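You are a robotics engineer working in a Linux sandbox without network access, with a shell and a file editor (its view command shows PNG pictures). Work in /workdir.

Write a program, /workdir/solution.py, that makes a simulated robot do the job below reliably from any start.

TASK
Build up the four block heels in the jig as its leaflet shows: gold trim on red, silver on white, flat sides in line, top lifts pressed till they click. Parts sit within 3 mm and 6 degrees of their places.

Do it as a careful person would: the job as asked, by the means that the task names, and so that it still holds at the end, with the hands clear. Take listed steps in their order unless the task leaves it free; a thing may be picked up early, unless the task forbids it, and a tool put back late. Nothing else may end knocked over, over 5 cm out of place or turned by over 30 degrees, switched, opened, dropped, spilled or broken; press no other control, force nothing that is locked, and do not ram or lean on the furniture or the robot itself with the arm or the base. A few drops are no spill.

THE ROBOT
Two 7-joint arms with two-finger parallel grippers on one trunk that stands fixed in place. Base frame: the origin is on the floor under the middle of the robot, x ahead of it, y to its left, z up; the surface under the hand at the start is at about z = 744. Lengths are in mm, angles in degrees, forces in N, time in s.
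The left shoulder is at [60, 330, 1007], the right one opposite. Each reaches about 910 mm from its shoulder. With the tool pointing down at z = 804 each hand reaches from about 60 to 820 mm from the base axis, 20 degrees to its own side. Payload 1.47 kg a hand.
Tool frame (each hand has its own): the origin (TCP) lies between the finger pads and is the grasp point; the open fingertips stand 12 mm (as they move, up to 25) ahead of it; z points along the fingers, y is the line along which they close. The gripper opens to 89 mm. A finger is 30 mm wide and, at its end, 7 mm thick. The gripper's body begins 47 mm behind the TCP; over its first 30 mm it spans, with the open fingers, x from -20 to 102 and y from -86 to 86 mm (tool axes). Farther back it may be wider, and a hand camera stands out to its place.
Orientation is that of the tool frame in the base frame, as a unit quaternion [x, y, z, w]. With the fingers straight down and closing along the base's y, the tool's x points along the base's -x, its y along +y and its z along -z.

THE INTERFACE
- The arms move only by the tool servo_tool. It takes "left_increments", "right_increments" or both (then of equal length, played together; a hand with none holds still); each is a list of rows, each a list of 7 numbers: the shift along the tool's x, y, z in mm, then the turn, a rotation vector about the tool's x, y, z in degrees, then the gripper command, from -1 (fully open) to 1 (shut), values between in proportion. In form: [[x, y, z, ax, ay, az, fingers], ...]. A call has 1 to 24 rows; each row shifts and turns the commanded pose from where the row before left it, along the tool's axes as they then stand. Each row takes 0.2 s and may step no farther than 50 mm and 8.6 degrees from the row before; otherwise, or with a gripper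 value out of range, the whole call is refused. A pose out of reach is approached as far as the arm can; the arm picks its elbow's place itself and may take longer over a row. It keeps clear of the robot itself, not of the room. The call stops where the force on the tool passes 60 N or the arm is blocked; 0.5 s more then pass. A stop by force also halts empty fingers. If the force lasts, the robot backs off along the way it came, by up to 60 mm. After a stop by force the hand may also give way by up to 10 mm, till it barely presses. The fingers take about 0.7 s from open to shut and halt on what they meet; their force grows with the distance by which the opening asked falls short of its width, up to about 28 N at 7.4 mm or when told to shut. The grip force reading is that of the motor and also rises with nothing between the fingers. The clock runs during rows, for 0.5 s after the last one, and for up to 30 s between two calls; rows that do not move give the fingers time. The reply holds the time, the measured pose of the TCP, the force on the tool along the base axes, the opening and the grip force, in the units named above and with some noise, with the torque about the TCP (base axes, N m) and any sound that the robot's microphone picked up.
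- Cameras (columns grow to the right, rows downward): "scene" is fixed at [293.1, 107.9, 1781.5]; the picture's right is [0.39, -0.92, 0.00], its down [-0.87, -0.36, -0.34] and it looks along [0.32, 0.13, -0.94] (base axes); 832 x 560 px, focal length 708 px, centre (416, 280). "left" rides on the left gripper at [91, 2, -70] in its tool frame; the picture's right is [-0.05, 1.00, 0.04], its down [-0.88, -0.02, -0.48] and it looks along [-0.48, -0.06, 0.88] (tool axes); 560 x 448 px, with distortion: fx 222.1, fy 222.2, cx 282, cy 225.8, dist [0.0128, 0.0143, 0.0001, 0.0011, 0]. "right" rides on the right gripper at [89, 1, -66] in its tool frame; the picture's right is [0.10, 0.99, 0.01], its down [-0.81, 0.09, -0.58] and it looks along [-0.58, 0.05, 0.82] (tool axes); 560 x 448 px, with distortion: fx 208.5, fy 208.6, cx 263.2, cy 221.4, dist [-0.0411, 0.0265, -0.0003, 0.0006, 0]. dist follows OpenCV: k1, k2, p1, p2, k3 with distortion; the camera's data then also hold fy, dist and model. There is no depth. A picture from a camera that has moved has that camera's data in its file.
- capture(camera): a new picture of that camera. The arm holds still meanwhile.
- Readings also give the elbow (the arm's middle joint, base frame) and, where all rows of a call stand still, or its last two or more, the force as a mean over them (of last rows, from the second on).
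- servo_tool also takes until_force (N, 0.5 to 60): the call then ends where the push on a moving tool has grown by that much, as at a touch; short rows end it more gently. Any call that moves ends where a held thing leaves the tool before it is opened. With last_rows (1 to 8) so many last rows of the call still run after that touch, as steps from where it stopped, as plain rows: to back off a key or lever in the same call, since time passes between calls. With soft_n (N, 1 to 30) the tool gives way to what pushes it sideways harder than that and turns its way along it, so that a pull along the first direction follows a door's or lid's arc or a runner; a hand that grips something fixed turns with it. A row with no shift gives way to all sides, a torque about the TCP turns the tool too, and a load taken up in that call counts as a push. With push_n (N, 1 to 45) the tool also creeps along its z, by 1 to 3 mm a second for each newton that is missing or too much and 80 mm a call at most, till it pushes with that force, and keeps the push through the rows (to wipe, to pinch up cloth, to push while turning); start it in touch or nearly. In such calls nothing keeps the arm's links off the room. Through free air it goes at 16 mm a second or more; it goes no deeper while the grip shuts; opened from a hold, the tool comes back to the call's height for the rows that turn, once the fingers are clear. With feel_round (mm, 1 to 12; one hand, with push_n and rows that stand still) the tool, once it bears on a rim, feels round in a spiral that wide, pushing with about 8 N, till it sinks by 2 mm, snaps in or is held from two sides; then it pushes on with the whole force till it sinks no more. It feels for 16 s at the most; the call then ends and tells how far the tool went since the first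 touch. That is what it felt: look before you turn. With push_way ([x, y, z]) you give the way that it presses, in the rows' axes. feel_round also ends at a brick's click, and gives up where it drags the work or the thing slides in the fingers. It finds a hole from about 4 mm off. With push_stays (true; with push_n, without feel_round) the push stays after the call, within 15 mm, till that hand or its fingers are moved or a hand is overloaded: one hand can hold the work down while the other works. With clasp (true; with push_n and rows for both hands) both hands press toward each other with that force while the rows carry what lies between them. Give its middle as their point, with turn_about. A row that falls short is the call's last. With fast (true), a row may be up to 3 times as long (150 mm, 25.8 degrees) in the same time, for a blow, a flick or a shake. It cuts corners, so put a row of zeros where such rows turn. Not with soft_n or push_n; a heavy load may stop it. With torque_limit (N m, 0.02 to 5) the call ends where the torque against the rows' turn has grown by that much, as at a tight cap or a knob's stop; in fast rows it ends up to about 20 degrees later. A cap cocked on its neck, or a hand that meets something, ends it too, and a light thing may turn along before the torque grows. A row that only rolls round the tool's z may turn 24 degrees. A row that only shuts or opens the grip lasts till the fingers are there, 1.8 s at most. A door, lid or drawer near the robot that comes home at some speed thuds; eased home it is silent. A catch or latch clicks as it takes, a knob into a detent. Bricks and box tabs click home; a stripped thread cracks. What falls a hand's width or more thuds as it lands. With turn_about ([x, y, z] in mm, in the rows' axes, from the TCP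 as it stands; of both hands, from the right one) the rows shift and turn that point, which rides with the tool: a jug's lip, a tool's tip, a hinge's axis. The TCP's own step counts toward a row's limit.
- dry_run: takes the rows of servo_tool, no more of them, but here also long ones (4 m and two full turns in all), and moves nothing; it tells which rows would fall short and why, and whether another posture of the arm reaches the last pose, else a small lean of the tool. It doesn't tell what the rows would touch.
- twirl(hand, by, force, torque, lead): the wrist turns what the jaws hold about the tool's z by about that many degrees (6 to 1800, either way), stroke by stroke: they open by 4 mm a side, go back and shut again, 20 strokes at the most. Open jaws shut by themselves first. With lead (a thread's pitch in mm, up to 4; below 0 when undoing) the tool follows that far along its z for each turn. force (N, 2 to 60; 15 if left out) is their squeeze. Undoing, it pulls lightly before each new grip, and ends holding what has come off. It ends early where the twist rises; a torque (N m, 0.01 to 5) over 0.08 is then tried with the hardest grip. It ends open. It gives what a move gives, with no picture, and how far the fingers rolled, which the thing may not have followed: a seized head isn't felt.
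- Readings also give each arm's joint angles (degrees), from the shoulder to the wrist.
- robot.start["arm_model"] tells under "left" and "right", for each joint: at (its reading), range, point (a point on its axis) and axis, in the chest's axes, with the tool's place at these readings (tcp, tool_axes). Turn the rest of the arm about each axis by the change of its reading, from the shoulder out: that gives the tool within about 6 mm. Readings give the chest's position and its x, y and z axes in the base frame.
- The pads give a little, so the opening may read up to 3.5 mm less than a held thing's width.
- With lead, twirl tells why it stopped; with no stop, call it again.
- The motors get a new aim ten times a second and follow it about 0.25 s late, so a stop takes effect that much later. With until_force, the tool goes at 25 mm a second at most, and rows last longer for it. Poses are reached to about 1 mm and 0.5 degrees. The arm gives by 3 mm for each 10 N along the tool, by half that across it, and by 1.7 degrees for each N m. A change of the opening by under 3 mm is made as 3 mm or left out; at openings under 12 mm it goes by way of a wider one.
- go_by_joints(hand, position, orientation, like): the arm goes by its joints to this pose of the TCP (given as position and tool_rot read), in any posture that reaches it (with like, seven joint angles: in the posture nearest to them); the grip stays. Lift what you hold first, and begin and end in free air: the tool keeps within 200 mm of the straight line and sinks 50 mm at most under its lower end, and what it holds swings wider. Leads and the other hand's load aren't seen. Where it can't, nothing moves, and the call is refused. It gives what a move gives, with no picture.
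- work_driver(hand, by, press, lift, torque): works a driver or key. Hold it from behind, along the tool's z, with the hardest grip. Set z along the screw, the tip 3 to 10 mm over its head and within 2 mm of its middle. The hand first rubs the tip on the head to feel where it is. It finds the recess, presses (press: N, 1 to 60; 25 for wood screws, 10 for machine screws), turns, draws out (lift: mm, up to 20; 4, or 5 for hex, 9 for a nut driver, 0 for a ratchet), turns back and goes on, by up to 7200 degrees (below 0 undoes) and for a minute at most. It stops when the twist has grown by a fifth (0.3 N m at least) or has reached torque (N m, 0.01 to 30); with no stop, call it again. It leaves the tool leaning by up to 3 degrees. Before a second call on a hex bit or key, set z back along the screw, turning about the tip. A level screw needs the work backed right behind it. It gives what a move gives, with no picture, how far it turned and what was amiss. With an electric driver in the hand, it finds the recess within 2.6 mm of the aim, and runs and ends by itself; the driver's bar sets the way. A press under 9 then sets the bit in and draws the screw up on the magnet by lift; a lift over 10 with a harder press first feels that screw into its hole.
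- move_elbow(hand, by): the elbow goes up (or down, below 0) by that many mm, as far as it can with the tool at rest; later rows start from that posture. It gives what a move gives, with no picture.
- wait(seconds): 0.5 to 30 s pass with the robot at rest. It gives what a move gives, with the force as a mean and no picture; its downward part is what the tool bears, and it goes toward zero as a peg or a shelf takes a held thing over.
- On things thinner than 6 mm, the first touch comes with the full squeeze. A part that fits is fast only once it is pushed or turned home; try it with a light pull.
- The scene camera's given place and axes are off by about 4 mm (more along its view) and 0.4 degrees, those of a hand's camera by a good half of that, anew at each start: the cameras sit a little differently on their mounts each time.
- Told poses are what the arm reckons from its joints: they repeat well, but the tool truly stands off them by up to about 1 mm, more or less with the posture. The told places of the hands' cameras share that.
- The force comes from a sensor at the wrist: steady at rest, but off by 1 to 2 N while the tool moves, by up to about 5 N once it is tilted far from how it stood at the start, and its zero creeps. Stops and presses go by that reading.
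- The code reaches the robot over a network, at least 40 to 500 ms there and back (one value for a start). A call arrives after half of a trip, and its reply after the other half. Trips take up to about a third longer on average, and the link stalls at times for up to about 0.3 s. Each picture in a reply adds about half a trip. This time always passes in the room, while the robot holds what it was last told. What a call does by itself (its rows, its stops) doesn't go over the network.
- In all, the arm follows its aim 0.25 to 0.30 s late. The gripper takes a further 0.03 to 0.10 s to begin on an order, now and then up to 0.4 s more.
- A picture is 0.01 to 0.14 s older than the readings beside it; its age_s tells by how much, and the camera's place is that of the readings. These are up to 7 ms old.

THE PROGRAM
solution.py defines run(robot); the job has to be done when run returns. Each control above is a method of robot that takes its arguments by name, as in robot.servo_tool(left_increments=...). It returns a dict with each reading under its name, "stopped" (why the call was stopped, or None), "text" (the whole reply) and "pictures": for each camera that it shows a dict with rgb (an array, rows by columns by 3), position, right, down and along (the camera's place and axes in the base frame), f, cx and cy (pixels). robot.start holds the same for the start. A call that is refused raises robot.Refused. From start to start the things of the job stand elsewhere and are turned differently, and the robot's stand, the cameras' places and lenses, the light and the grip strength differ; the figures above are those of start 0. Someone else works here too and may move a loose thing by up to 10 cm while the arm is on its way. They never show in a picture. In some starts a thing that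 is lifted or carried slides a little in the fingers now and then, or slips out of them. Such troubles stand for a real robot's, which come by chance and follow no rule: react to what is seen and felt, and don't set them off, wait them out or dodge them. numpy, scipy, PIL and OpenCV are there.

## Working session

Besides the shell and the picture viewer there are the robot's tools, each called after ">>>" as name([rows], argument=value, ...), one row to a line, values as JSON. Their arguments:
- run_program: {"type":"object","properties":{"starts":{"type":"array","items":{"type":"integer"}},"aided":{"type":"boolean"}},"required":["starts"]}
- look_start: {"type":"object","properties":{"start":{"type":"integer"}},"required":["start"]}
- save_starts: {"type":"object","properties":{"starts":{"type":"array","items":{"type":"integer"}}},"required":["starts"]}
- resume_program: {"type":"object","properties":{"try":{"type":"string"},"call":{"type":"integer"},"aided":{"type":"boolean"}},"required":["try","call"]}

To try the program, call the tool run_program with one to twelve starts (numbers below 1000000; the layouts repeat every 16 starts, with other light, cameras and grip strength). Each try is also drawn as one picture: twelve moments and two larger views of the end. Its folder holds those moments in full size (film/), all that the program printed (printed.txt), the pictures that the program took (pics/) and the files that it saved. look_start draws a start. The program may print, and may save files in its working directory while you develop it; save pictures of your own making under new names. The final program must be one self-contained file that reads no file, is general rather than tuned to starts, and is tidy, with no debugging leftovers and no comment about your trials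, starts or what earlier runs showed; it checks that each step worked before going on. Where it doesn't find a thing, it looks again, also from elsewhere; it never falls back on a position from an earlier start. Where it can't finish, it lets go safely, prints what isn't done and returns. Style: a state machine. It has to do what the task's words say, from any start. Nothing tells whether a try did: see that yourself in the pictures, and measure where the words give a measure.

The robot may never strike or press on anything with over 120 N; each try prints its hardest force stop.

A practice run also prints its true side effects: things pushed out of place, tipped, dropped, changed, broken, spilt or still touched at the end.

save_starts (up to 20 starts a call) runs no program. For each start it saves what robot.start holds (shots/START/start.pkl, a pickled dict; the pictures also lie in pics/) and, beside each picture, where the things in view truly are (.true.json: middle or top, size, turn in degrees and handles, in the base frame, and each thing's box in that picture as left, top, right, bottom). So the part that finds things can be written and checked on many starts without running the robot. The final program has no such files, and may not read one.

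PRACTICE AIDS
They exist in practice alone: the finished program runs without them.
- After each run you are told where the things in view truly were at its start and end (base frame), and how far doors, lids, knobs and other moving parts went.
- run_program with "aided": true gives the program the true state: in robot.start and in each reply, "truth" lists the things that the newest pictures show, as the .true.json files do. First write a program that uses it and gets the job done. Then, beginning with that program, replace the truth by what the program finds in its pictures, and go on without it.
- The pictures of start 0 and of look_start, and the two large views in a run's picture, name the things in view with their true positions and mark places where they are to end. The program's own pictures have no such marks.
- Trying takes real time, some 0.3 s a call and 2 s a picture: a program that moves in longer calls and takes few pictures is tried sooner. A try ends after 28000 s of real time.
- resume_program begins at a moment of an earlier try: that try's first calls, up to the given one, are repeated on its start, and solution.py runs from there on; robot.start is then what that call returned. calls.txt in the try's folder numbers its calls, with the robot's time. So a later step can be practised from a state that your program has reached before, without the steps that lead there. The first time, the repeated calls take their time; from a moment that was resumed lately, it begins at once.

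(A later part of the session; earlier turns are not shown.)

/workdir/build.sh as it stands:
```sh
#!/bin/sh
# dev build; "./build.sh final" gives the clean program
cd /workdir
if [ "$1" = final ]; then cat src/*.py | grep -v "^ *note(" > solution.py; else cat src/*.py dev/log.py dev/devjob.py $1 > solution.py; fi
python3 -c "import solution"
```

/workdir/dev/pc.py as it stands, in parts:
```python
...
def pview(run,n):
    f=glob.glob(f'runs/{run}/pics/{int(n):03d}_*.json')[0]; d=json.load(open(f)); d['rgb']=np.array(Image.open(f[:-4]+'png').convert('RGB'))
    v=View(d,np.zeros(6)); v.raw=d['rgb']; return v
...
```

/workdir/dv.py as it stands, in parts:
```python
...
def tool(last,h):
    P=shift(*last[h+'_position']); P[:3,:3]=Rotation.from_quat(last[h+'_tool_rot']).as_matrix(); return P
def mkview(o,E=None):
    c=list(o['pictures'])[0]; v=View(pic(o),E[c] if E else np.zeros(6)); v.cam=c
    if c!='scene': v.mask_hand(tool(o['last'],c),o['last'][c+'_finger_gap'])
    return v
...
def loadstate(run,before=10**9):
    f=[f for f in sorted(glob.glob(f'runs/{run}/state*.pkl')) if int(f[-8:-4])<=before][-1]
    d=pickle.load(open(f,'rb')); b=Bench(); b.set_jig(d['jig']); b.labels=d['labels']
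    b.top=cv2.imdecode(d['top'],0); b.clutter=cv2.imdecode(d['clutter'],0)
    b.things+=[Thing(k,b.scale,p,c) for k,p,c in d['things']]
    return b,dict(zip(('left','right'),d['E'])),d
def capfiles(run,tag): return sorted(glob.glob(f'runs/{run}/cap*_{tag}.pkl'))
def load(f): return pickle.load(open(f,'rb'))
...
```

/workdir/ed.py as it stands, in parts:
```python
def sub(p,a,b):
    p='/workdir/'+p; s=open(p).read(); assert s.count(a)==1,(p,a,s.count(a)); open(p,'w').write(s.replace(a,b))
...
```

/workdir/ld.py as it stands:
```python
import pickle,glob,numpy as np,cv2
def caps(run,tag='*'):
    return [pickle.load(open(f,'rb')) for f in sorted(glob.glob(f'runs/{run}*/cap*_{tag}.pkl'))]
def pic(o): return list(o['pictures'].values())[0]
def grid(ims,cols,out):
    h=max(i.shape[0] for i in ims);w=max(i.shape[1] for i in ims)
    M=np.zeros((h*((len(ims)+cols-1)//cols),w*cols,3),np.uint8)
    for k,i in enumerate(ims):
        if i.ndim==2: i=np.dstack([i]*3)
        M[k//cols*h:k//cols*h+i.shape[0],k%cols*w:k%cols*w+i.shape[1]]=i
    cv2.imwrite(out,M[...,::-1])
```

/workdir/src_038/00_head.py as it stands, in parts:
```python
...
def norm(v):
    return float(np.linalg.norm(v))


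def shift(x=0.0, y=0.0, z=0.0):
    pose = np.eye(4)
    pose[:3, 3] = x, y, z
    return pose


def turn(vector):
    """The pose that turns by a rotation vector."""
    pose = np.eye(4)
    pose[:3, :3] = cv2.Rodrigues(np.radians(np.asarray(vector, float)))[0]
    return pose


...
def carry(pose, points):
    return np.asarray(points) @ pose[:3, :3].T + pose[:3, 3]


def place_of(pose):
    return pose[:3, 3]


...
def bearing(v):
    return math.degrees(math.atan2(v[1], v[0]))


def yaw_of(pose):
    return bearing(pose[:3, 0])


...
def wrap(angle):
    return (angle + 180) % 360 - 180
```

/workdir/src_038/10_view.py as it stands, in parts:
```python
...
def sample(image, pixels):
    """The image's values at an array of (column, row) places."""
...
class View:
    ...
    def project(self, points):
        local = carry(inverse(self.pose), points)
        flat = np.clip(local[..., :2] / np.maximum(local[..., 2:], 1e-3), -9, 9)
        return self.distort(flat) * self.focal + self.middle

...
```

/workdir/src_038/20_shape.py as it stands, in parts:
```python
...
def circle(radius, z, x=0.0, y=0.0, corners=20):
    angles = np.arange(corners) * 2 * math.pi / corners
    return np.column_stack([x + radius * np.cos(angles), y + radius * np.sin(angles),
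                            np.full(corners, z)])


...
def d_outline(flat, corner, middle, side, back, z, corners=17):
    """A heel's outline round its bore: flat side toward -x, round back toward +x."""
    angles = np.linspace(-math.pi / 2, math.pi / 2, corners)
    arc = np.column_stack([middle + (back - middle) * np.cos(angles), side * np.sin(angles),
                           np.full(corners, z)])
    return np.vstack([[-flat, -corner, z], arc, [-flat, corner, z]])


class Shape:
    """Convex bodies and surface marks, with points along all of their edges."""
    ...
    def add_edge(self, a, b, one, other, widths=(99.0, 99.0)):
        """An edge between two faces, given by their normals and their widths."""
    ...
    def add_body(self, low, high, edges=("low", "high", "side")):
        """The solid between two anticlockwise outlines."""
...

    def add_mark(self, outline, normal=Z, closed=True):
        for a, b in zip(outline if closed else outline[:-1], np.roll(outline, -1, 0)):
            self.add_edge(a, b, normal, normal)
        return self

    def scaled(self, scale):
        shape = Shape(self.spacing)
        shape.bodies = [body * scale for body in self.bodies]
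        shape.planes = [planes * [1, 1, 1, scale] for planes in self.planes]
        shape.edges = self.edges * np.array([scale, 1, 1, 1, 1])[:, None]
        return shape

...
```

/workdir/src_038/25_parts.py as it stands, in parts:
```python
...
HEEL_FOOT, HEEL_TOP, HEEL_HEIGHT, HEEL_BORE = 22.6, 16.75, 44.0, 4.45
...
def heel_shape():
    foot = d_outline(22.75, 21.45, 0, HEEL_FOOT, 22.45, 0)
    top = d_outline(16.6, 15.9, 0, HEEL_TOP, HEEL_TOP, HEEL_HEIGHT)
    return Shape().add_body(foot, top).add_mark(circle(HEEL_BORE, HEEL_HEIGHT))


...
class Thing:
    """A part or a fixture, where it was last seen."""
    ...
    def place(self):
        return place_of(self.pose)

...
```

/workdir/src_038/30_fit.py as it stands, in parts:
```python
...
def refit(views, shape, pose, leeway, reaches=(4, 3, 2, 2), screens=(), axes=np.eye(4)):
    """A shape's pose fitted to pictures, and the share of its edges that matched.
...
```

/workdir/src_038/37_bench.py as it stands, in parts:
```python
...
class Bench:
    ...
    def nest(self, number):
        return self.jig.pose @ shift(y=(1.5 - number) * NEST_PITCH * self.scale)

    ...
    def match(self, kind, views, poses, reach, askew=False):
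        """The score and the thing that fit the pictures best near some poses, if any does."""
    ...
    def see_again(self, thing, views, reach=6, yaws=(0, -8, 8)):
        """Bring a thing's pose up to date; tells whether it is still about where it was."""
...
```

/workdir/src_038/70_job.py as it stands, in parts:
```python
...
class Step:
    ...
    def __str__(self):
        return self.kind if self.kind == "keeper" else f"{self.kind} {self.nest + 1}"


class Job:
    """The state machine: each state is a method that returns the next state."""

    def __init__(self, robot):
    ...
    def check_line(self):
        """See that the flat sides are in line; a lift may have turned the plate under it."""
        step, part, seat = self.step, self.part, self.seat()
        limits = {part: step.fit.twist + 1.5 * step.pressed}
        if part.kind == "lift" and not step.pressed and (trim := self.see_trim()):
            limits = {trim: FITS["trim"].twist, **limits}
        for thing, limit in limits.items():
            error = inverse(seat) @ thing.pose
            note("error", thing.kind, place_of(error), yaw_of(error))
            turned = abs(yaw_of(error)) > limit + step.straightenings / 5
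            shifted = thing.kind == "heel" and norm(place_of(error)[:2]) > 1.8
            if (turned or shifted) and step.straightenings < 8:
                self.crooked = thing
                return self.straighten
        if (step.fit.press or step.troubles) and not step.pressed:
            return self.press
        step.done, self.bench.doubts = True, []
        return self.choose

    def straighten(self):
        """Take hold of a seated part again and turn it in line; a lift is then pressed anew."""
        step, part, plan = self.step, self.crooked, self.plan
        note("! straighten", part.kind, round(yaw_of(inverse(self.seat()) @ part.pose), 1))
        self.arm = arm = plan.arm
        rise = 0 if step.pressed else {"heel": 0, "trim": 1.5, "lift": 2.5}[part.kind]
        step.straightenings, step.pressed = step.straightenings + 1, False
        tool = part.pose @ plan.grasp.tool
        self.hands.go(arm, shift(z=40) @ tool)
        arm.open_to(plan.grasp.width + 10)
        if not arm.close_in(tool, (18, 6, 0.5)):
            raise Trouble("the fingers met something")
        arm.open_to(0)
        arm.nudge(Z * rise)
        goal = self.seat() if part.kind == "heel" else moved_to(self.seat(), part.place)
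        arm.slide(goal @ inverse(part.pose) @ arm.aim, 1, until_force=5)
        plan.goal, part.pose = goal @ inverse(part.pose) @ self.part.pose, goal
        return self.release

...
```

```bash
cd /workdir && sed -n 1,85p src/30_fit.py; cat dv.py
```

```text
# ---------------------------------------------- fitting shapes to pictures

def edge_pixels(view, shape, pose, screens=()):
    """A shape's visible edge points: their indices, pixels and normals in the picture."""
    eye = view.eye
    seen = shape.edges_seen(carry(inverse(pose), eye), view.focal[0])
    points = carry(pose, shape.edges[seen, 0])
    pixels = view.project(points)
    run = view.project(points + shape.edges[seen, 1] @ pose[:3, :3].T) - pixels
    keep = view.shows(pixels)
    keep &= np.linalg.norm(run, axis=1) > 0.3 * view.focal[0] / norm(place_of(pose) - eye)
    for other, other_pose in screens:
        back = inverse(other_pose)
        keep &= ~other.hides(carry(back, points), carry(back, eye), margin=0.8)
    return seen[keep], pixels[keep], unit(run[keep, ::-1] * [1, -1])


def find_edges(view, pixels, normals, reach):
    """How far along its normal each point's edge lies, and how clear that edge is."""
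    offsets = np.arange(-reach - 1.5, reach + 1.6, 0.5)
    line = pixels[:, None] + offsets[:, None] * normals[:, None]
    along = (normals[:, ::-1] * [1, -1])[:, None]
    profile = sum(sample(view.rgb, line + k * along) for k in (-1, 0, 1)) / 3
    slope = np.linalg.norm(profile[:, 2:] - profile[:, :-2], axis=2)
    before, here, after = slope[:, :-2], slope[:, 1:-1], slope[:, 2:]
    offsets = offsets[2:-2]
    merit = np.sqrt(here) * np.exp(-0.5 * (offsets / reach) ** 2)
    merit *= (here >= before) & (here > after)
    rows, best = np.arange(len(pixels)), merit.argmax(1)
    before, here, after = before[rows, best], here[rows, best], after[rows, best]
    fine = 0.25 * (after - before) / np.maximum(2 * here - before - after, 1e-6)
    clearness = np.clip((here - 3) / 9, 0, 1) * (merit[rows, best] > 0)
    return offsets[best] + np.clip(fine, -0.5, 0.5), clearness


def adjust(sightings, values, leeway, reaches=(5, 3, 2, 2), screens=()):
    """Adjust values till the shapes' edges lie on the pictures' edges.

    sightings(values) lists (view, shape, pose); leeway tells how far each value may be
    off.  Returns the values, and for each sighting the share of its edges that matched.
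    """
    first, leeway = np.array(values, float), np.asarray(leeway, float)
    values, shares = first.copy(), []
    for reach in reaches:
        matches = []
        for view, shape, pose in sightings(values):
            seen, pixels, normals = edge_pixels(view, shape, pose, screens)
            matches.append((seen, pixels, normals, *find_edges(view, pixels, normals, reach)))

        def travel(trial):
            return np.concatenate([
                ((view.project(carry(pose, shape.edges[seen, 0])) - pixels) * normals).sum(1)
                for (view, shape, pose), (seen, pixels, normals, _, _)
                in zip(sightings(trial), matches)])

        slopes = np.column_stack([travel(values + step) / 1e-5 for step in np.diag(leeway) * 1e-5])
        wanted = np.concatenate([match[3] for match in matches])
        clearness = np.concatenate([match[4] for match in matches])
        step = np.zeros(len(values))
        for width in np.geomspace(reach, 0.25 * reach, 5):
            weights = clearness / (1 + ((wanted - slopes @ step) / width) ** 2) ** 2
            step = np.linalg.solve((slopes.T * weights) @ slopes + np.eye(len(values)),
                                   slopes.T @ (weights * wanted) - (values - first) / leeway)
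        values += step * leeway
        matched = (np.abs(wanted - slopes @ step) < 1.0) * np.minimum(2 * clearness, 1)
        ends = np.cumsum([len(match[0]) for match in matches])[:-1]
        shares = [part.mean() if len(part) > 7 else np.nan for part in np.split(matched, ends)]
    sightings(values)
    return values, np.array(shares)


def edge_scores(view, shape, pose, offsets, screens=()):
    """How much edge the picture has along a shape's edges, for each offset of the shape."""
    _, pixels, normals = edge_pixels(view, shape, pose, screens)
    moves = view.project(place_of(pose) + offsets) - view.project(place_of(pose))
    places = np.clip(np.float32(pixels) + np.float32(moves[:, None]), 0, np.float32(view.size - 1))
    angles = np.round(np.arctan2(normals[:, 1], normals[:, 0]) * 2 * DIRECTIONS / math.pi)
    quarters, ways = np.divmod(angles, DIRECTIONS)
    places[..., 1] += ways * view.size[1]
    strengths = np.float32(sample(view.edge_maps.reshape(-1, view.size[0]), places)) - 128
    return strengths @ np.float32(1 - quarters % 2 * 2) / 127 / (len(pixels) + 5)


import glob,pickle,sys,time
for _f in sorted(glob.glob('/workdir/src/*.py')): exec(compile(open(_f).read(),_f,'exec'))
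from ld import *
np.set_printoptions(precision=2, suppress=True, linewidth=170)
def ortho(v,x0,x1,y0,y1,z,res):
    xs=np.arange(x1,x0,-res);ys=np.arange(y1,y0,-res)
    P=np.stack([*np.meshgrid(xs,ys,indexing='ij'),np.full((len(xs),len(ys)),z)],-1)
    px=v.project(P); return (sample(v.rgb,px)*v.shows(px)[...,None]).astype(np.uint8)
def overlay(view,items,centre=None,r=50,size=300,screens=()):
    if centre is None: c=view.middle
    else: c=view.project(np.array(centre,float))
    x0,y0=c[0]-r,c[1]-r; k=size/(2*r)
    im=cv2.warpAffine(view.rgb,np.array([[k,0,-k*x0],[0,k,-k*y0]]),(size,size),flags=cv2.INTER_CUBIC).clip(0,255).astype(np.uint8)
    for shape,pose in items:
        _,px,_=edge_pixels(view,shape,pose,screens)
        for p in px: cv2.circle(im,(int(round((p[0]-x0)*k)),int(round((p[1]-y0)*k))),1 if k>2.5 else 0,(0,255,255),-1)
    return im
def tool(last,h):
    P=shift(*last[h+'_position']); P[:3,:3]=Rotation.from_quat(last[h+'_tool_rot']).as_matrix(); return P
def mkview(o,E=None):
    c=list(o['pictures'])[0]; v=View(pic(o),E[c] if E else np.zeros(6)); v.cam=c
    if c!='scene': v.mask_hand(tool(o['last'],c),o['last'][c+'_finger_gap'])
    return v
def startview(s,c):
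    st=pickle.load(open(f'shots/{s}/start.pkl','rb')); return mkview({'pictures':{c:st['pictures'][c]},'last':st})
def showmat(v,s=0.6):
    im=v.rgb.copy(); im[v.mat>0]=im[v.mat>0]*0.3+[0,0,150]; im[v.unhidden==0]=im[v.unhidden==0]*.8+[50,0,0]
    return cv2.resize(im.clip(0,255).astype(np.uint8),(336,250),interpolation=cv2.INTER_AREA)
def loadstate(run,before=10**9):
    f=[f for f in sorted(glob.glob(f'runs/{run}/state*.pkl')) if int(f[-8:-4])<=before][-1]
    d=pickle.load(open(f,'rb')); b=Bench(); b.set_jig(d['jig']); b.labels=d['labels']
    b.top=cv2.imdecode(d['top'],0); b.clutter=cv2.imdecode(d['clutter'],0)
    b.things+=[Thing(k,b.scale,p,c) for k,p,c in d['things']]
    return b,dict(zip(('left','right'),d['E'])),d
def capfiles(run,tag): return sorted(glob.glob(f'runs/{run}/cap*_{tag}.pkl'))
def load(f): return pickle.load(open(f,'rb'))
def callno(f): return int(f.split('/cap')[1][:4])
def note(*a): pass
```

```bash
cd /workdir && cat > dev/heelface.py <<'EOF'
import dv
from dv import *
R=[]
for run in sorted(glob.glob('runs/026*')+glob.glob('runs/035*')):
    run=run[5:]; b,E,d=loadstate(run)
    for f in capfiles(run,'heel?-check')[:5]:
        o=load(f); v=mkview(o,E); k=int(f.split('heel')[1][0])-1
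        h=Thing('heel',b.scale,b.nest(k)); b.things=[b.jig]
        if not b.see_again(h,[v],3): continue
        ins=np.arange(-1.5,5,0.1); row=[]
        for name,P,N in (('flat',[(-16.6,y,44) for y in range(-10,11)],[X]*21),('sideL',[(x,16.75+x*.85/16.6,44) for x in range(-11,0)],[-Y]*11),('sideR',[(x,-16.75-x*.85/16.6,44) for x in range(-11,0)],[Y]*11),('back',[(16.75*np.cos(a),16.75*np.sin(a),44) for a in np.linspace(-.7,.7,15)],[(-np.cos(a),-np.sin(a),0) for a in np.linspace(-.7,.7,15)])):
            pts=(np.array(P)[None]+ins[:,None,None]*np.array(N)[None])*b.scale
            prof=sample(v.rgb,v.project(carry(h.pose,pts))).mean(1); s=np.linalg.norm(np.gradient(prof,axis=0),axis=1)
            m=ins>1.2; i=np.flatnonzero(m)[s[m].argmax()]; w=s*(abs(ins-ins[i])<.8); row+=[(w*ins).sum()/w.sum(),s[i]*10]
        R.append([b.labels[k]=='red',*row])
R=np.array(R)
for c in (0,1): print(c,(R[:,0]==c).sum(),np.median(R[R[:,0]==c,1:],0),np.std(R[R[:,0]==c,1::2],0),np.percentile(R[R[:,0]==c,2::2],5,axis=0))
EOF
timeout 570 python3 -m dev.heelface; grep -h -A3 "STATE heel . carry_over" runs/02[4-6]*/log.txt runs/035*/log.txt >/dev/null; python3 - <<'EOF'
import re,glob,numpy as np,collections
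S=collections.defaultdict(list)
for f in glob.glob('runs/02[4-6]*/log.txt')+glob.glob('runs/035*/log.txt'):
    st=''
    for l in open(f):
        if l.startswith('# STATE'): st=l.split()[-3]
        m=re.match(r'# (held|seen) heel share (\S+).* yaw (\S+) tilt (\d+)',l)
        if m and float(m[2])>.45 and int(m[4])<10 and abs(float(m[3]))<20: S[st].append(float(m[3]))
for k,v in S.items(): v=np.array(v); print(k,len(v),v.std().round(2),np.sort(np.abs(v))[-8:])
EOF
```

```text
0 41 [ 2.72 64.56  2.74 64.5   2.69 68.11  2.66 77.45] [0.24 0.67 0.32 0.18] [14.93 35.64 35.79 40.27]
1 40 [ 2.17 34.89  2.63 44.26  2.4  49.51  2.79 40.9 ] [0.61 0.68 0.54 0.43] [12.41  7.75 26.75 23.88]
approach 239 0.84 [1.8 2.1 2.1 2.1 2.3 2.4 2.5 2.6]
grip 119 0.99 [2.  2.  2.1 2.3 2.3 2.5 2.6 2.7]
carry_over 114 0.82 [1.2 1.2 1.3 1.7 1.7 2.1 3.4 3.9]
check 119 1.07 [1.9 1.9 2.  2.  2.  2.  2.2 2.8]
put_down 1 0.0 [0.3]
```

```bash
cd /workdir && cat > dev/heelface2.py <<'EOF'
import dv,collections
from dv import *
from dev.pc import pview
def model(w):
    s=heel_shape()
    if w:
        o=d_outline(13.9,13.3,0,14.05,14.05,44)
        for a,c in zip(o,np.roll(o,-1,0)): s.add_edge(a,c,Z,Z,(w,99.))
    return s
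M={'old':model(0),'w2.7':model(2.7),'w4':model(4.),'w99':model(99.)}
S=collections.defaultdict(list)
for run in sorted(glob.glob('runs/02[456]*')+glob.glob('runs/035*')):
    run=run[5:]
    if not glob.glob(f'runs/{run}/state*.pkl'): continue
    b,E,d=loadstate(run); b.things=[b.jig]
    for tag in ('heel?-check','heel?-approach','heel?-carry_over'):
      for f in capfiles(run,tag):
        o=load(f); v=mkview(o,E)
        T=[t for t in o['truth'] if 'block heel' in t['name'] and t['tilt']<2]
        if not T: continue
        t=min(T,key=lambda t:norm((t['centre']-place_of(v.tool))[:2]))
        if norm((t['centre']-place_of(v.tool))[:2])>12: continue
        for seed in (-5,0,5):
            for name,m in M.items():
                p=shift(*t['centre'])@turn(Z*(t['yaw']+90+seed))@shift(z=-22*b.scale)
                if 'carry' not in tag: p[2,3]=b.jig.place[2] if 'check' in tag else b.level
                h=Thing('heel',b.scale,p); h.shape=m.scaled(b.scale); got=[]; dv.note=lambda *a: got.append(a)
                if 'carry' in tag: pose,share=refit([v],h.shape,p,(1.5,1,.3,.5,3,4),axes=turn(Z*bearing(np.cross(v.tool[:3,1],Z))))
                else: b.see_again(h,[v],2); pose,share=got[0][2:4]
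                S[tag,name].append((wrap(yaw_of(pose)-t['yaw']-90),share,norm(place_of(pose-p)[:2])))
for k,v in sorted(S.items()): v=np.array(v); print(k,len(v),'sd %.2f'%v[:,0].std(),'>2.5:',(abs(v[:,0])>2.5).sum(),np.sort(abs(v[:,0]))[-4:],'share',np.percentile(v[:,1],(0,5,50)),'pos',np.percentile(v[:,2],(50,95,100)))
b,E,d=loadstate('035_start66'); b.things=[b.jig]
for n in (161,168):
    v=pview('038_start114',n)
    for name,m in M.items():
        h=Thing('heel',b.scale,b.nest(2)); h.shape=m.scaled(b.scale); b.see_again(h,[v],6); print(n,name,round(wrap(yaw_of(h.pose)-yaw_of(b.jig.pose)),1),end='; ')
EOF
timeout 575 python3 -m dev.heelface2
```

```text
('heel?-approach', 'old') 717 sd 0.95 >2.5: 14 [3.55 3.84 3.93 4.03] share [0.69 0.77 0.86] pos [0.67 1.37 2.17]
('heel?-approach', 'w2.7') 717 sd 0.75 >2.5: 3 [2.47 2.55 2.85 2.92] share [0.65 0.79 0.89] pos [0.7  1.37 2.35]
('heel?-approach', 'w4') 717 sd 0.75 >2.5: 3 [2.47 2.55 2.85 2.92] share [0.65 0.79 0.89] pos [0.7  1.37 2.35]
('heel?-approach', 'w99') 717 sd 0.75 >2.5: 3 [2.47 2.55 2.85 2.92] share [0.65 0.79 0.89] pos [0.7  1.37 2.35]
('heel?-carry_over', 'old') 306 sd 2.91 >2.5: 87 [8.13 8.29 8.82 9.54] share [0.48 0.6  0.7 ] pos [0.68 1.41 2.42]
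('heel?-carry_over', 'w2.7') 306 sd 2.36 >2.5: 61 [7.01 7.63 8.16 8.87] share [0.57 0.61 0.76] pos [0.66 1.33 2.07]
('heel?-carry_over', 'w4') 306 sd 2.40 >2.5: 61 [7.16 7.63 8.16 8.87] share [0.57 0.61 0.76] pos [0.65 1.33 2.07]
('heel?-carry_over', 'w99') 306 sd 2.40 >2.5: 61 [7.16 7.63 8.16 8.87] share [0.57 0.61 0.76] pos [0.65 1.33 2.07]
('heel?-check', 'old') 360 sd 1.09 >2.5: 9 [3.41 3.69 4.25 4.31] share [0.66 0.7  0.83] pos [0.74 1.71 2.4 ]
('heel?-check', 'w2.7') 360 sd 0.70 >2.5: 0 [1.65 1.94 1.95 2.08] share [0.57 0.76 0.87] pos [0.64 1.74 2.18]
('heel?-check', 'w4') 360 sd 0.70 >2.5: 0 [1.65 1.94 1.95 2.08] share [0.57 0.76 0.87] pos [0.64 1.74 2.18]
('heel?-check', 'w99') 360 sd 0.70 >2.5: 0 [1.65 1.94 1.95 2.08] share [0.57 0.76 0.87] pos [0.64 1.74 2.18]
161 old 1.4; 161 w2.7 -1.3; 161 w4 -1.3; 161 w99 -1.3; 168 old -4.0; 168 w2.7 -3.5; 168 w4 -3.5; 168 w99 -3.5; 
```

```bash
cd /workdir && python3 - <<'EOF'
from ed import *
sub('src/20_shape.py','''    def add_mark(self, outline, normal=Z, closed=True):
        for a, b in zip(outline if closed else outline[:-1], np.roll(outline, -1, 0)):
            self.add_edge(a, b, normal, normal)
''','''    def add_mark(self, outline, closed=True, width=99.0):
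        """A line on a top face, so far from the next edge."""
        for a, b in zip(outline if closed else outline[:-1], np.roll(outline, -1, 0)):
            self.add_edge(a, b, Z, Z, (width, width))
''')
sub('src/25_parts.py','''    return Shape().add_body(foot, top).add_mark(circle(HEEL_BORE, HEEL_HEIGHT))
''','''    core = d_outline(13.9, 13.3, 0, 14.05, 14.05, HEEL_HEIGHT)
    shape = Shape().add_body(foot, top).add_mark(core, width=2.7)
    return shape.add_mark(circle(HEEL_BORE, HEEL_HEIGHT))
''')
sub('src/70_job.py','''        return self.kind if self.kind == "keeper" else f"{self.kind} {self.nest + 1}"
''','''        return self.kind if self.kind == "keeper" else f"{self.kind} {self.nest + 1}"

    @property
    def snapped(self):
        return self.pressed and self.kind == "lift"
''')
sub('src/70_job.py','step.fit.twist + 1.5 * step.pressed}','step.fit.twist + 1.5 * step.snapped}')
sub('src/70_job.py','rise = 0 if step.pressed else','rise = 0 if step.snapped else')
EOF
grep -n "add_mark(" src/*.py | cut -c1-150; grep -n "\.edges\b" src/3[57]*.py src/[4-7]*.py; cat dev/findtest.py
python3 - <<'EOF'
import re,glob,numpy as np,collections
S=collections.defaultdict(list)
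for f in glob.glob('runs/02[4-6]*/log.txt')+glob.glob('runs/03[357]*/log.txt'):
    st=prev=''
    for l in open(f):
        if l.startswith('# STATE'): prev,st,kind=st,l.split()[-3],l.split()[2]
        m=re.match(r'# (held|seen) (trim|lift) share (\S+).* yaw (\S+) tilt (\d+)',l)
        if m and st=='check' and float(m[3])>.45 and int(m[5])<10 and abs(float(m[4]))<20: S[m[2],prev].append(float(m[4]))
for k,v in S.items(): v=np.array(v); print(k,len(v),v.std().round(2),np.sort(np.abs(v))[-8:])
EOF
```

```text
src/20_shape.py:57:    def add_mark(self, outline, closed=True, width=99.0):
src/25_parts.py:24:        shape.add_mark(rectangle(*LABEL_X, y - 21.35, y + 21.35, 0), closed=False)
src/25_parts.py:26:        shape.add_mark(np.vstack([outer, inner[::-1]]) + Y * y)
src/25_parts.py:30:        shape.add_mark(circle(2.3, PIN_HEIGHT, PIN_X, y, 10))
src/25_parts.py:42:        shape.add_mark(circle(3.9, KEEPER_HEIGHT, 0, y))
src/25_parts.py:50:    shape = Shape().add_body(foot, top).add_mark(core, width=2.7)
src/25_parts.py:51:    return shape.add_mark(circle(HEEL_BORE, HEEL_HEIGHT))
src/25_parts.py:56:    return shape.add_mark(circle(TUBE_BORE, TUBE_LENGTH, corners=12))
src/25_parts.py:62:    return Shape().add_body(low, high).add_mark(circle(4.95, TRIM_HEIGHT))
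src/37_bench.py:57:        edges = thing.shape.edges[:, 0]
src/50_grasp.py:98:    outline = np.vstack([part.corners, carry(part.pose, part.shape.edges[:, 0])])
src/50_grasp.py:193:        outline = carry(rest, self.part.shape.edges[::3, 0]) * [1, 1, 0] + 3 * Z
src/50_grasp.py:257:            if cost < least and self.relief.room(carry(swung, self.part.shape.edges[:, 0])) >= 0:
src/60_move.py:40:        load = carry(arm.hold, held.shape.edges[::2, 0]) if held else np.zeros((1, 3))
import dv,sys
from dev.drops import *
N={'heel':'block heel','keeper':'keeper','trim':'trim','lift':'top lift'}
dv.SURE_SCORE=0.15; dv.SURE_SHARE=0.5
for run in sys.argv[1:]:
    b,vs=first(run); known=b.things; b.things=b.things[:1]; b.carve(vs); t0=time.time(); out=''
    match=b.match
    for kind in ("tube rack","lift rack","keeper","heel","trim","lift"):
        ms=[]
        def spy(*a,**k):
            m=match(*a,**k)
            if m: ms.append((m[0],refit(best_views(vs,m[1].place,5),m[1].shape,m[1].pose,(.01,)*6,(2,),b.screens(m[1]))[1],m[1]))
            return m if m and m[0]>0.3 else None
        b.match=spy; b.find(kind,vs); T,F={},[(0,0)]
        for sc,sh,th in ms:
            tt=[k for k in known if k.kind==kind and norm(k.place-th.place)<22]
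            if tt: T[id(tt[0])]=max(T.get(id(tt[0]),(0,0,0)),(sc,sh,angle_between(tt[0].pose[:3,2],th.pose[:3,2])))
            else: F.append((sc,sh))
        out+=f" | {kind[:6]} {len(T)} {min([v[0] for v in T.values()]+[9]):.2f}/{min([v[1] for v in T.values()]+[9]):.2f}{'!' if max([v[2] for v in T.values()]+[0])>15 else ''} F {max(F)[0]:.2f}/{max(F)[1]:.2f}".replace('0.','.')
    print(run[9:],out,f'{time.time()-t0:.0f}s',flush=True)
('trim', 'release') 116 0.66 [1.  1.  1.  1.1 1.5 2.3 2.4 3.4]
('lift', 'release') 183 2.51 [ 5.6  6.8  7.1  7.5  7.8 11.1 16.  19. ]
('lift', 'press') 118 0.86 [1.9 1.9 2.1 2.2 2.6 2.8 2.9 4.4]
('trim', 'press') 1 0.0 [0.4]
('lift', 'recover') 2 0.9 [1.3 3.1]
```

```bash
cd /workdir && python3 - <<'EOF'
import re,glob,numpy as np,collections
S=collections.defaultdict(list)
for f in glob.glob('runs/02[4-6]*/log.txt')+glob.glob('runs/03[357]*/log.txt'):
    st=prev=''
    for l in open(f):
        if l.startswith('# STATE'): prev,st,n=st,l.split()[-3],0
        m=re.match(r'# (seen) (lift) share (\S+).* yaw (\S+) tilt (\d+)',l)
        if m and st=='check' and prev=='release':
            n+=1
            if float(m[3])>.45 and int(m[5])<10: S[min(n,2)].append(float(m[4]))
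for k,v in S.items(): v=np.array(v); print(k,len(v),v.std().round(2),np.sort(np.abs(v))[-8:])
EOF
sed -e 's/("tube rack","lift rack","keeper","heel","trim","lift")/("keeper","heel")/' -e 's/^for run in sys.argv\[1:\]:/for run,old in [(r,o) for r in sys.argv[1:] for o in (1,0)]:\n    dv.SHAPES["heel"]=OLD if old else NEW/' -e 's/^N={/NEW=dv.SHAPES["heel"]; OLD=NEW.scaled(1); OLD.edges=OLD.edges[OLD.edges[:,4,0]!=2.7]\nN={/' dev/findtest.py > dev/findheel.py; timeout 560 python3 -m dev.findheel $(ls runs | grep -E '^035') 026_start22 026_start27 026_start28 026_start41 026_start45 | sed -e 's/| keeper[^|]*//' | paste - -
```

```text
1 180 2.53 [ 5.6  6.8  7.1  7.5  7.8 11.1 16.  19. ]
2 3 0.54 [0.4 0.4 0.9]
101  | heel 4 .45/.84 F .00/.00 8s	101  | heel 4 .45/.84 F .00/.00 8s
107  | heel 4 .44/.84 F .21/.52 9s	107  | heel 4 .44/.84 F .21/.52 9s
108  | heel 4 .51/.85 F .00/.00 9s	108  | heel 4 .51/.85 F .00/.00 9s
62  | heel 4 .48/.81 F .00/.00 8s	62  | heel 4 .48/.81 F .00/.00 8s
63  | heel 4 .42/.79 F .00/.00 9s	63  | heel 4 .42/.79 F .00/.00 9s
64  | heel 4 .49/.80 F .28/.57 9s	64  | heel 4 .49/.80 F .28/.57 9s
65  | heel 4 .47/.87 F .21/.50 9s	65  | heel 4 .47/.87 F .21/.50 9s
66  | heel 4 .50/.84 F .00/.00 9s	66  | heel 4 .50/.84 F .00/.00 9s
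67  | heel 4 .43/.79 F .00/.00 10s	67  | heel 4 .43/.80 F .00/.00 9s
72  | heel 4 .51/.89 F .26/.53 8s	72  | heel 4 .51/.88 F .26/.53 8s
22  | heel 4 .46/.84 F .00/.00 9s	22  | heel 4 .46/.84 F .00/.00 8s
27  | heel 4 .43/.74 F .30/.61 9s	27  | heel 4 .43/.74 F .30/.61 9s
28  | heel 4 .48/.84 F .00/.00 9s	28  | heel 4 .48/.84 F .00/.00 8s
41  | heel 4 .47/.80 F .00/.00 8s	41  | heel 4 .48/.79 F .00/.00 8s
45  | heel 4 .50/.81 F .00/.00 9s	45  | heel 4 .50/.80 F .00/.00 10s
```

```bash
cd /workdir && python3 - <<'EOF'
import re,glob,numpy as np,collections
for f in sorted(glob.glob('runs/02[4-6]*/log.txt')+glob.glob('runs/03[357]*/log.txt')):
    st=prev=''
    for l in open(f):
        if l.startswith('# STATE'): prev,st,n,head=st,l.split()[-3],0,l[8:-1]
        m=re.match(r'# (seen) (lift) share (\S+).* yaw (\S+) tilt (\d+)',l)
        if m and st=='check' and prev=='release':
            n+=1
            if float(m[3])>.45 and int(m[5])<10 and abs(float(m[4]))>3.5: print(f[5:-8],head,re.sub(r' +',' ',l[12:-1]))
EOF
grep -n "SEEN_SHARE =\|def clarity" -A3 src/37_bench.py | head -20
```

```text
025_start18 lift 4 check call 550 share 0.88 moved [-0.24 -0.09 0. ] turned [-0. 0. 3.5] true-est [-10.5 75.1 1.1] yaw -5.5 tilt 0/0.0
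025_start24 lift 3 check call 512 share 0.77 moved [-1.6 1.08 0. ] turned [-0. 0. -3.2] true-est [-7.9 75.5 -0.1] yaw 4.4 tilt 0/0.0
025_start24 lift 3 check call 540 share 0.85 moved [ 0.54 -0.7 0. ] turned [0. 0. 2.1] true-est [-8.5 75.9 -0.1] yaw 6.8 tilt 0/0.0
025_start24 lift 3 check call 568 share 0.80 moved [ 0.08 -0.13 0. ] turned [-0. 0. 0.] true-est [-8.7 75.8 -0.1] yaw 5.6 tilt 0/0.0
026_start41 lift 3 check call 631 share 0.77 moved [-0.16 0.35 0. ] turned [-0. 0. 0.9] true-est [-3.1 69. 0.5] yaw -3.6 tilt 0/0.0
035_start62 lift 3 check call 500 share 0.89 moved [-0.9 -0.61 0. ] turned [-0. 0. 5.7] true-est [ 1.9 69.7 1.4] yaw -7.1 tilt 0/0.0
035_start62 lift 3 check call 521 share 0.84 moved [0.61 1.06 0. ] turned [-0. 0. -1.8] true-est [ 1.2 68.6 1.4] yaw -16.0 tilt 0/0.0
035_start62 lift 3 check call 536 share 0.84 moved [-0.85 -0.54 0. ] turned [-0. 0. 0.4] true-est [ 2.1 69.2 1.4] yaw -19.0 tilt 0/0.0
035_start64 lift 4 check call 524 share 0.77 moved [0.09 0.18 0. ] turned [-0. 0. 7.2] true-est [-2.8 70.3 1.3] yaw -7.5 tilt 0/0.0
035_start67 lift 3 check call 581 share 0.91 moved [-0.07 -0.64 0. ] turned [-0. 0. 1.4] true-est [-8.2 75.1 0.3] yaw 7.8 tilt 0/0.0
035_start67 lift 3 check call 596 share 0.88 moved [ 0.23 -0.46 0. ] turned [-0. 0. 0.6] true-est [-8.5 75.5 0.3] yaw 11.1 tilt 0/0.0
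5:SURE_SCORE, SURE_SHARE, SEEN_SHARE = 0.34, 0.64, 0.52
6-COUNTS = {"tube rack": 1, "lift rack": 1, "keeper": 1, "heel": 4, "tube": 4, "trim": 4, "lift": 4}
7-TRIM_FOR = {"red": "gold", "white": "silver"}
8-STEADY_TILTS = {"heel": (0, HEEL_SIDE_TILT, 180), "tube": (0, 90), "trim": (0, 90),
--
14:def clarity(kind):
15-    """How clearly a kind of part shows its edges; the tubes mirror what is round them."""
16-    return 0.72 if kind == "tube" else 1.0
17-
```

```bash
cd /workdir && ./build.sh final && awk 'length>100' solution.py | wc -l && diff solution.py dev/solution_038.py; cp -r src src_039 2>/dev/null; cp solution.py dev/solution_039.py
```

```text
0
370,371c370
<     def add_mark(self, outline, closed=True, width=99.0):
<         """A line on a top face, so far from the next edge."""
---
>     def add_mark(self, outline, normal=Z, closed=True):
373c372
<             self.add_edge(a, b, Z, Z, (width, width))
---
>             self.add_edge(a, b, normal, normal)
471,473c470
<     core = d_outline(13.9, 13.3, 0, 14.05, 14.05, HEEL_HEIGHT)
<     shape = Shape().add_body(foot, top).add_mark(core, width=2.7)
<     return shape.add_mark(circle(HEEL_BORE, HEEL_HEIGHT))
---
>     return Shape().add_body(foot, top).add_mark(circle(HEEL_BORE, HEEL_HEIGHT))
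1745,1748d1741
<     @property
<     def snapped(self):
<         return self.pressed and self.kind == "lift"
< 
2051c2044
<         limits = {part: step.fit.twist + 1.5 * step.snapped}
---
>         limits = {part: step.fit.twist + 1.5 * step.pressed}
2070c2063
<         rise = 0 if step.snapped else {"heel": 0, "trim": 1.5, "lift": 2.5}[part.kind]
---
>         rise = 0 if step.pressed else {"heel": 0, "trim": 1.5, "lift": 2.5}[part.kind]
```

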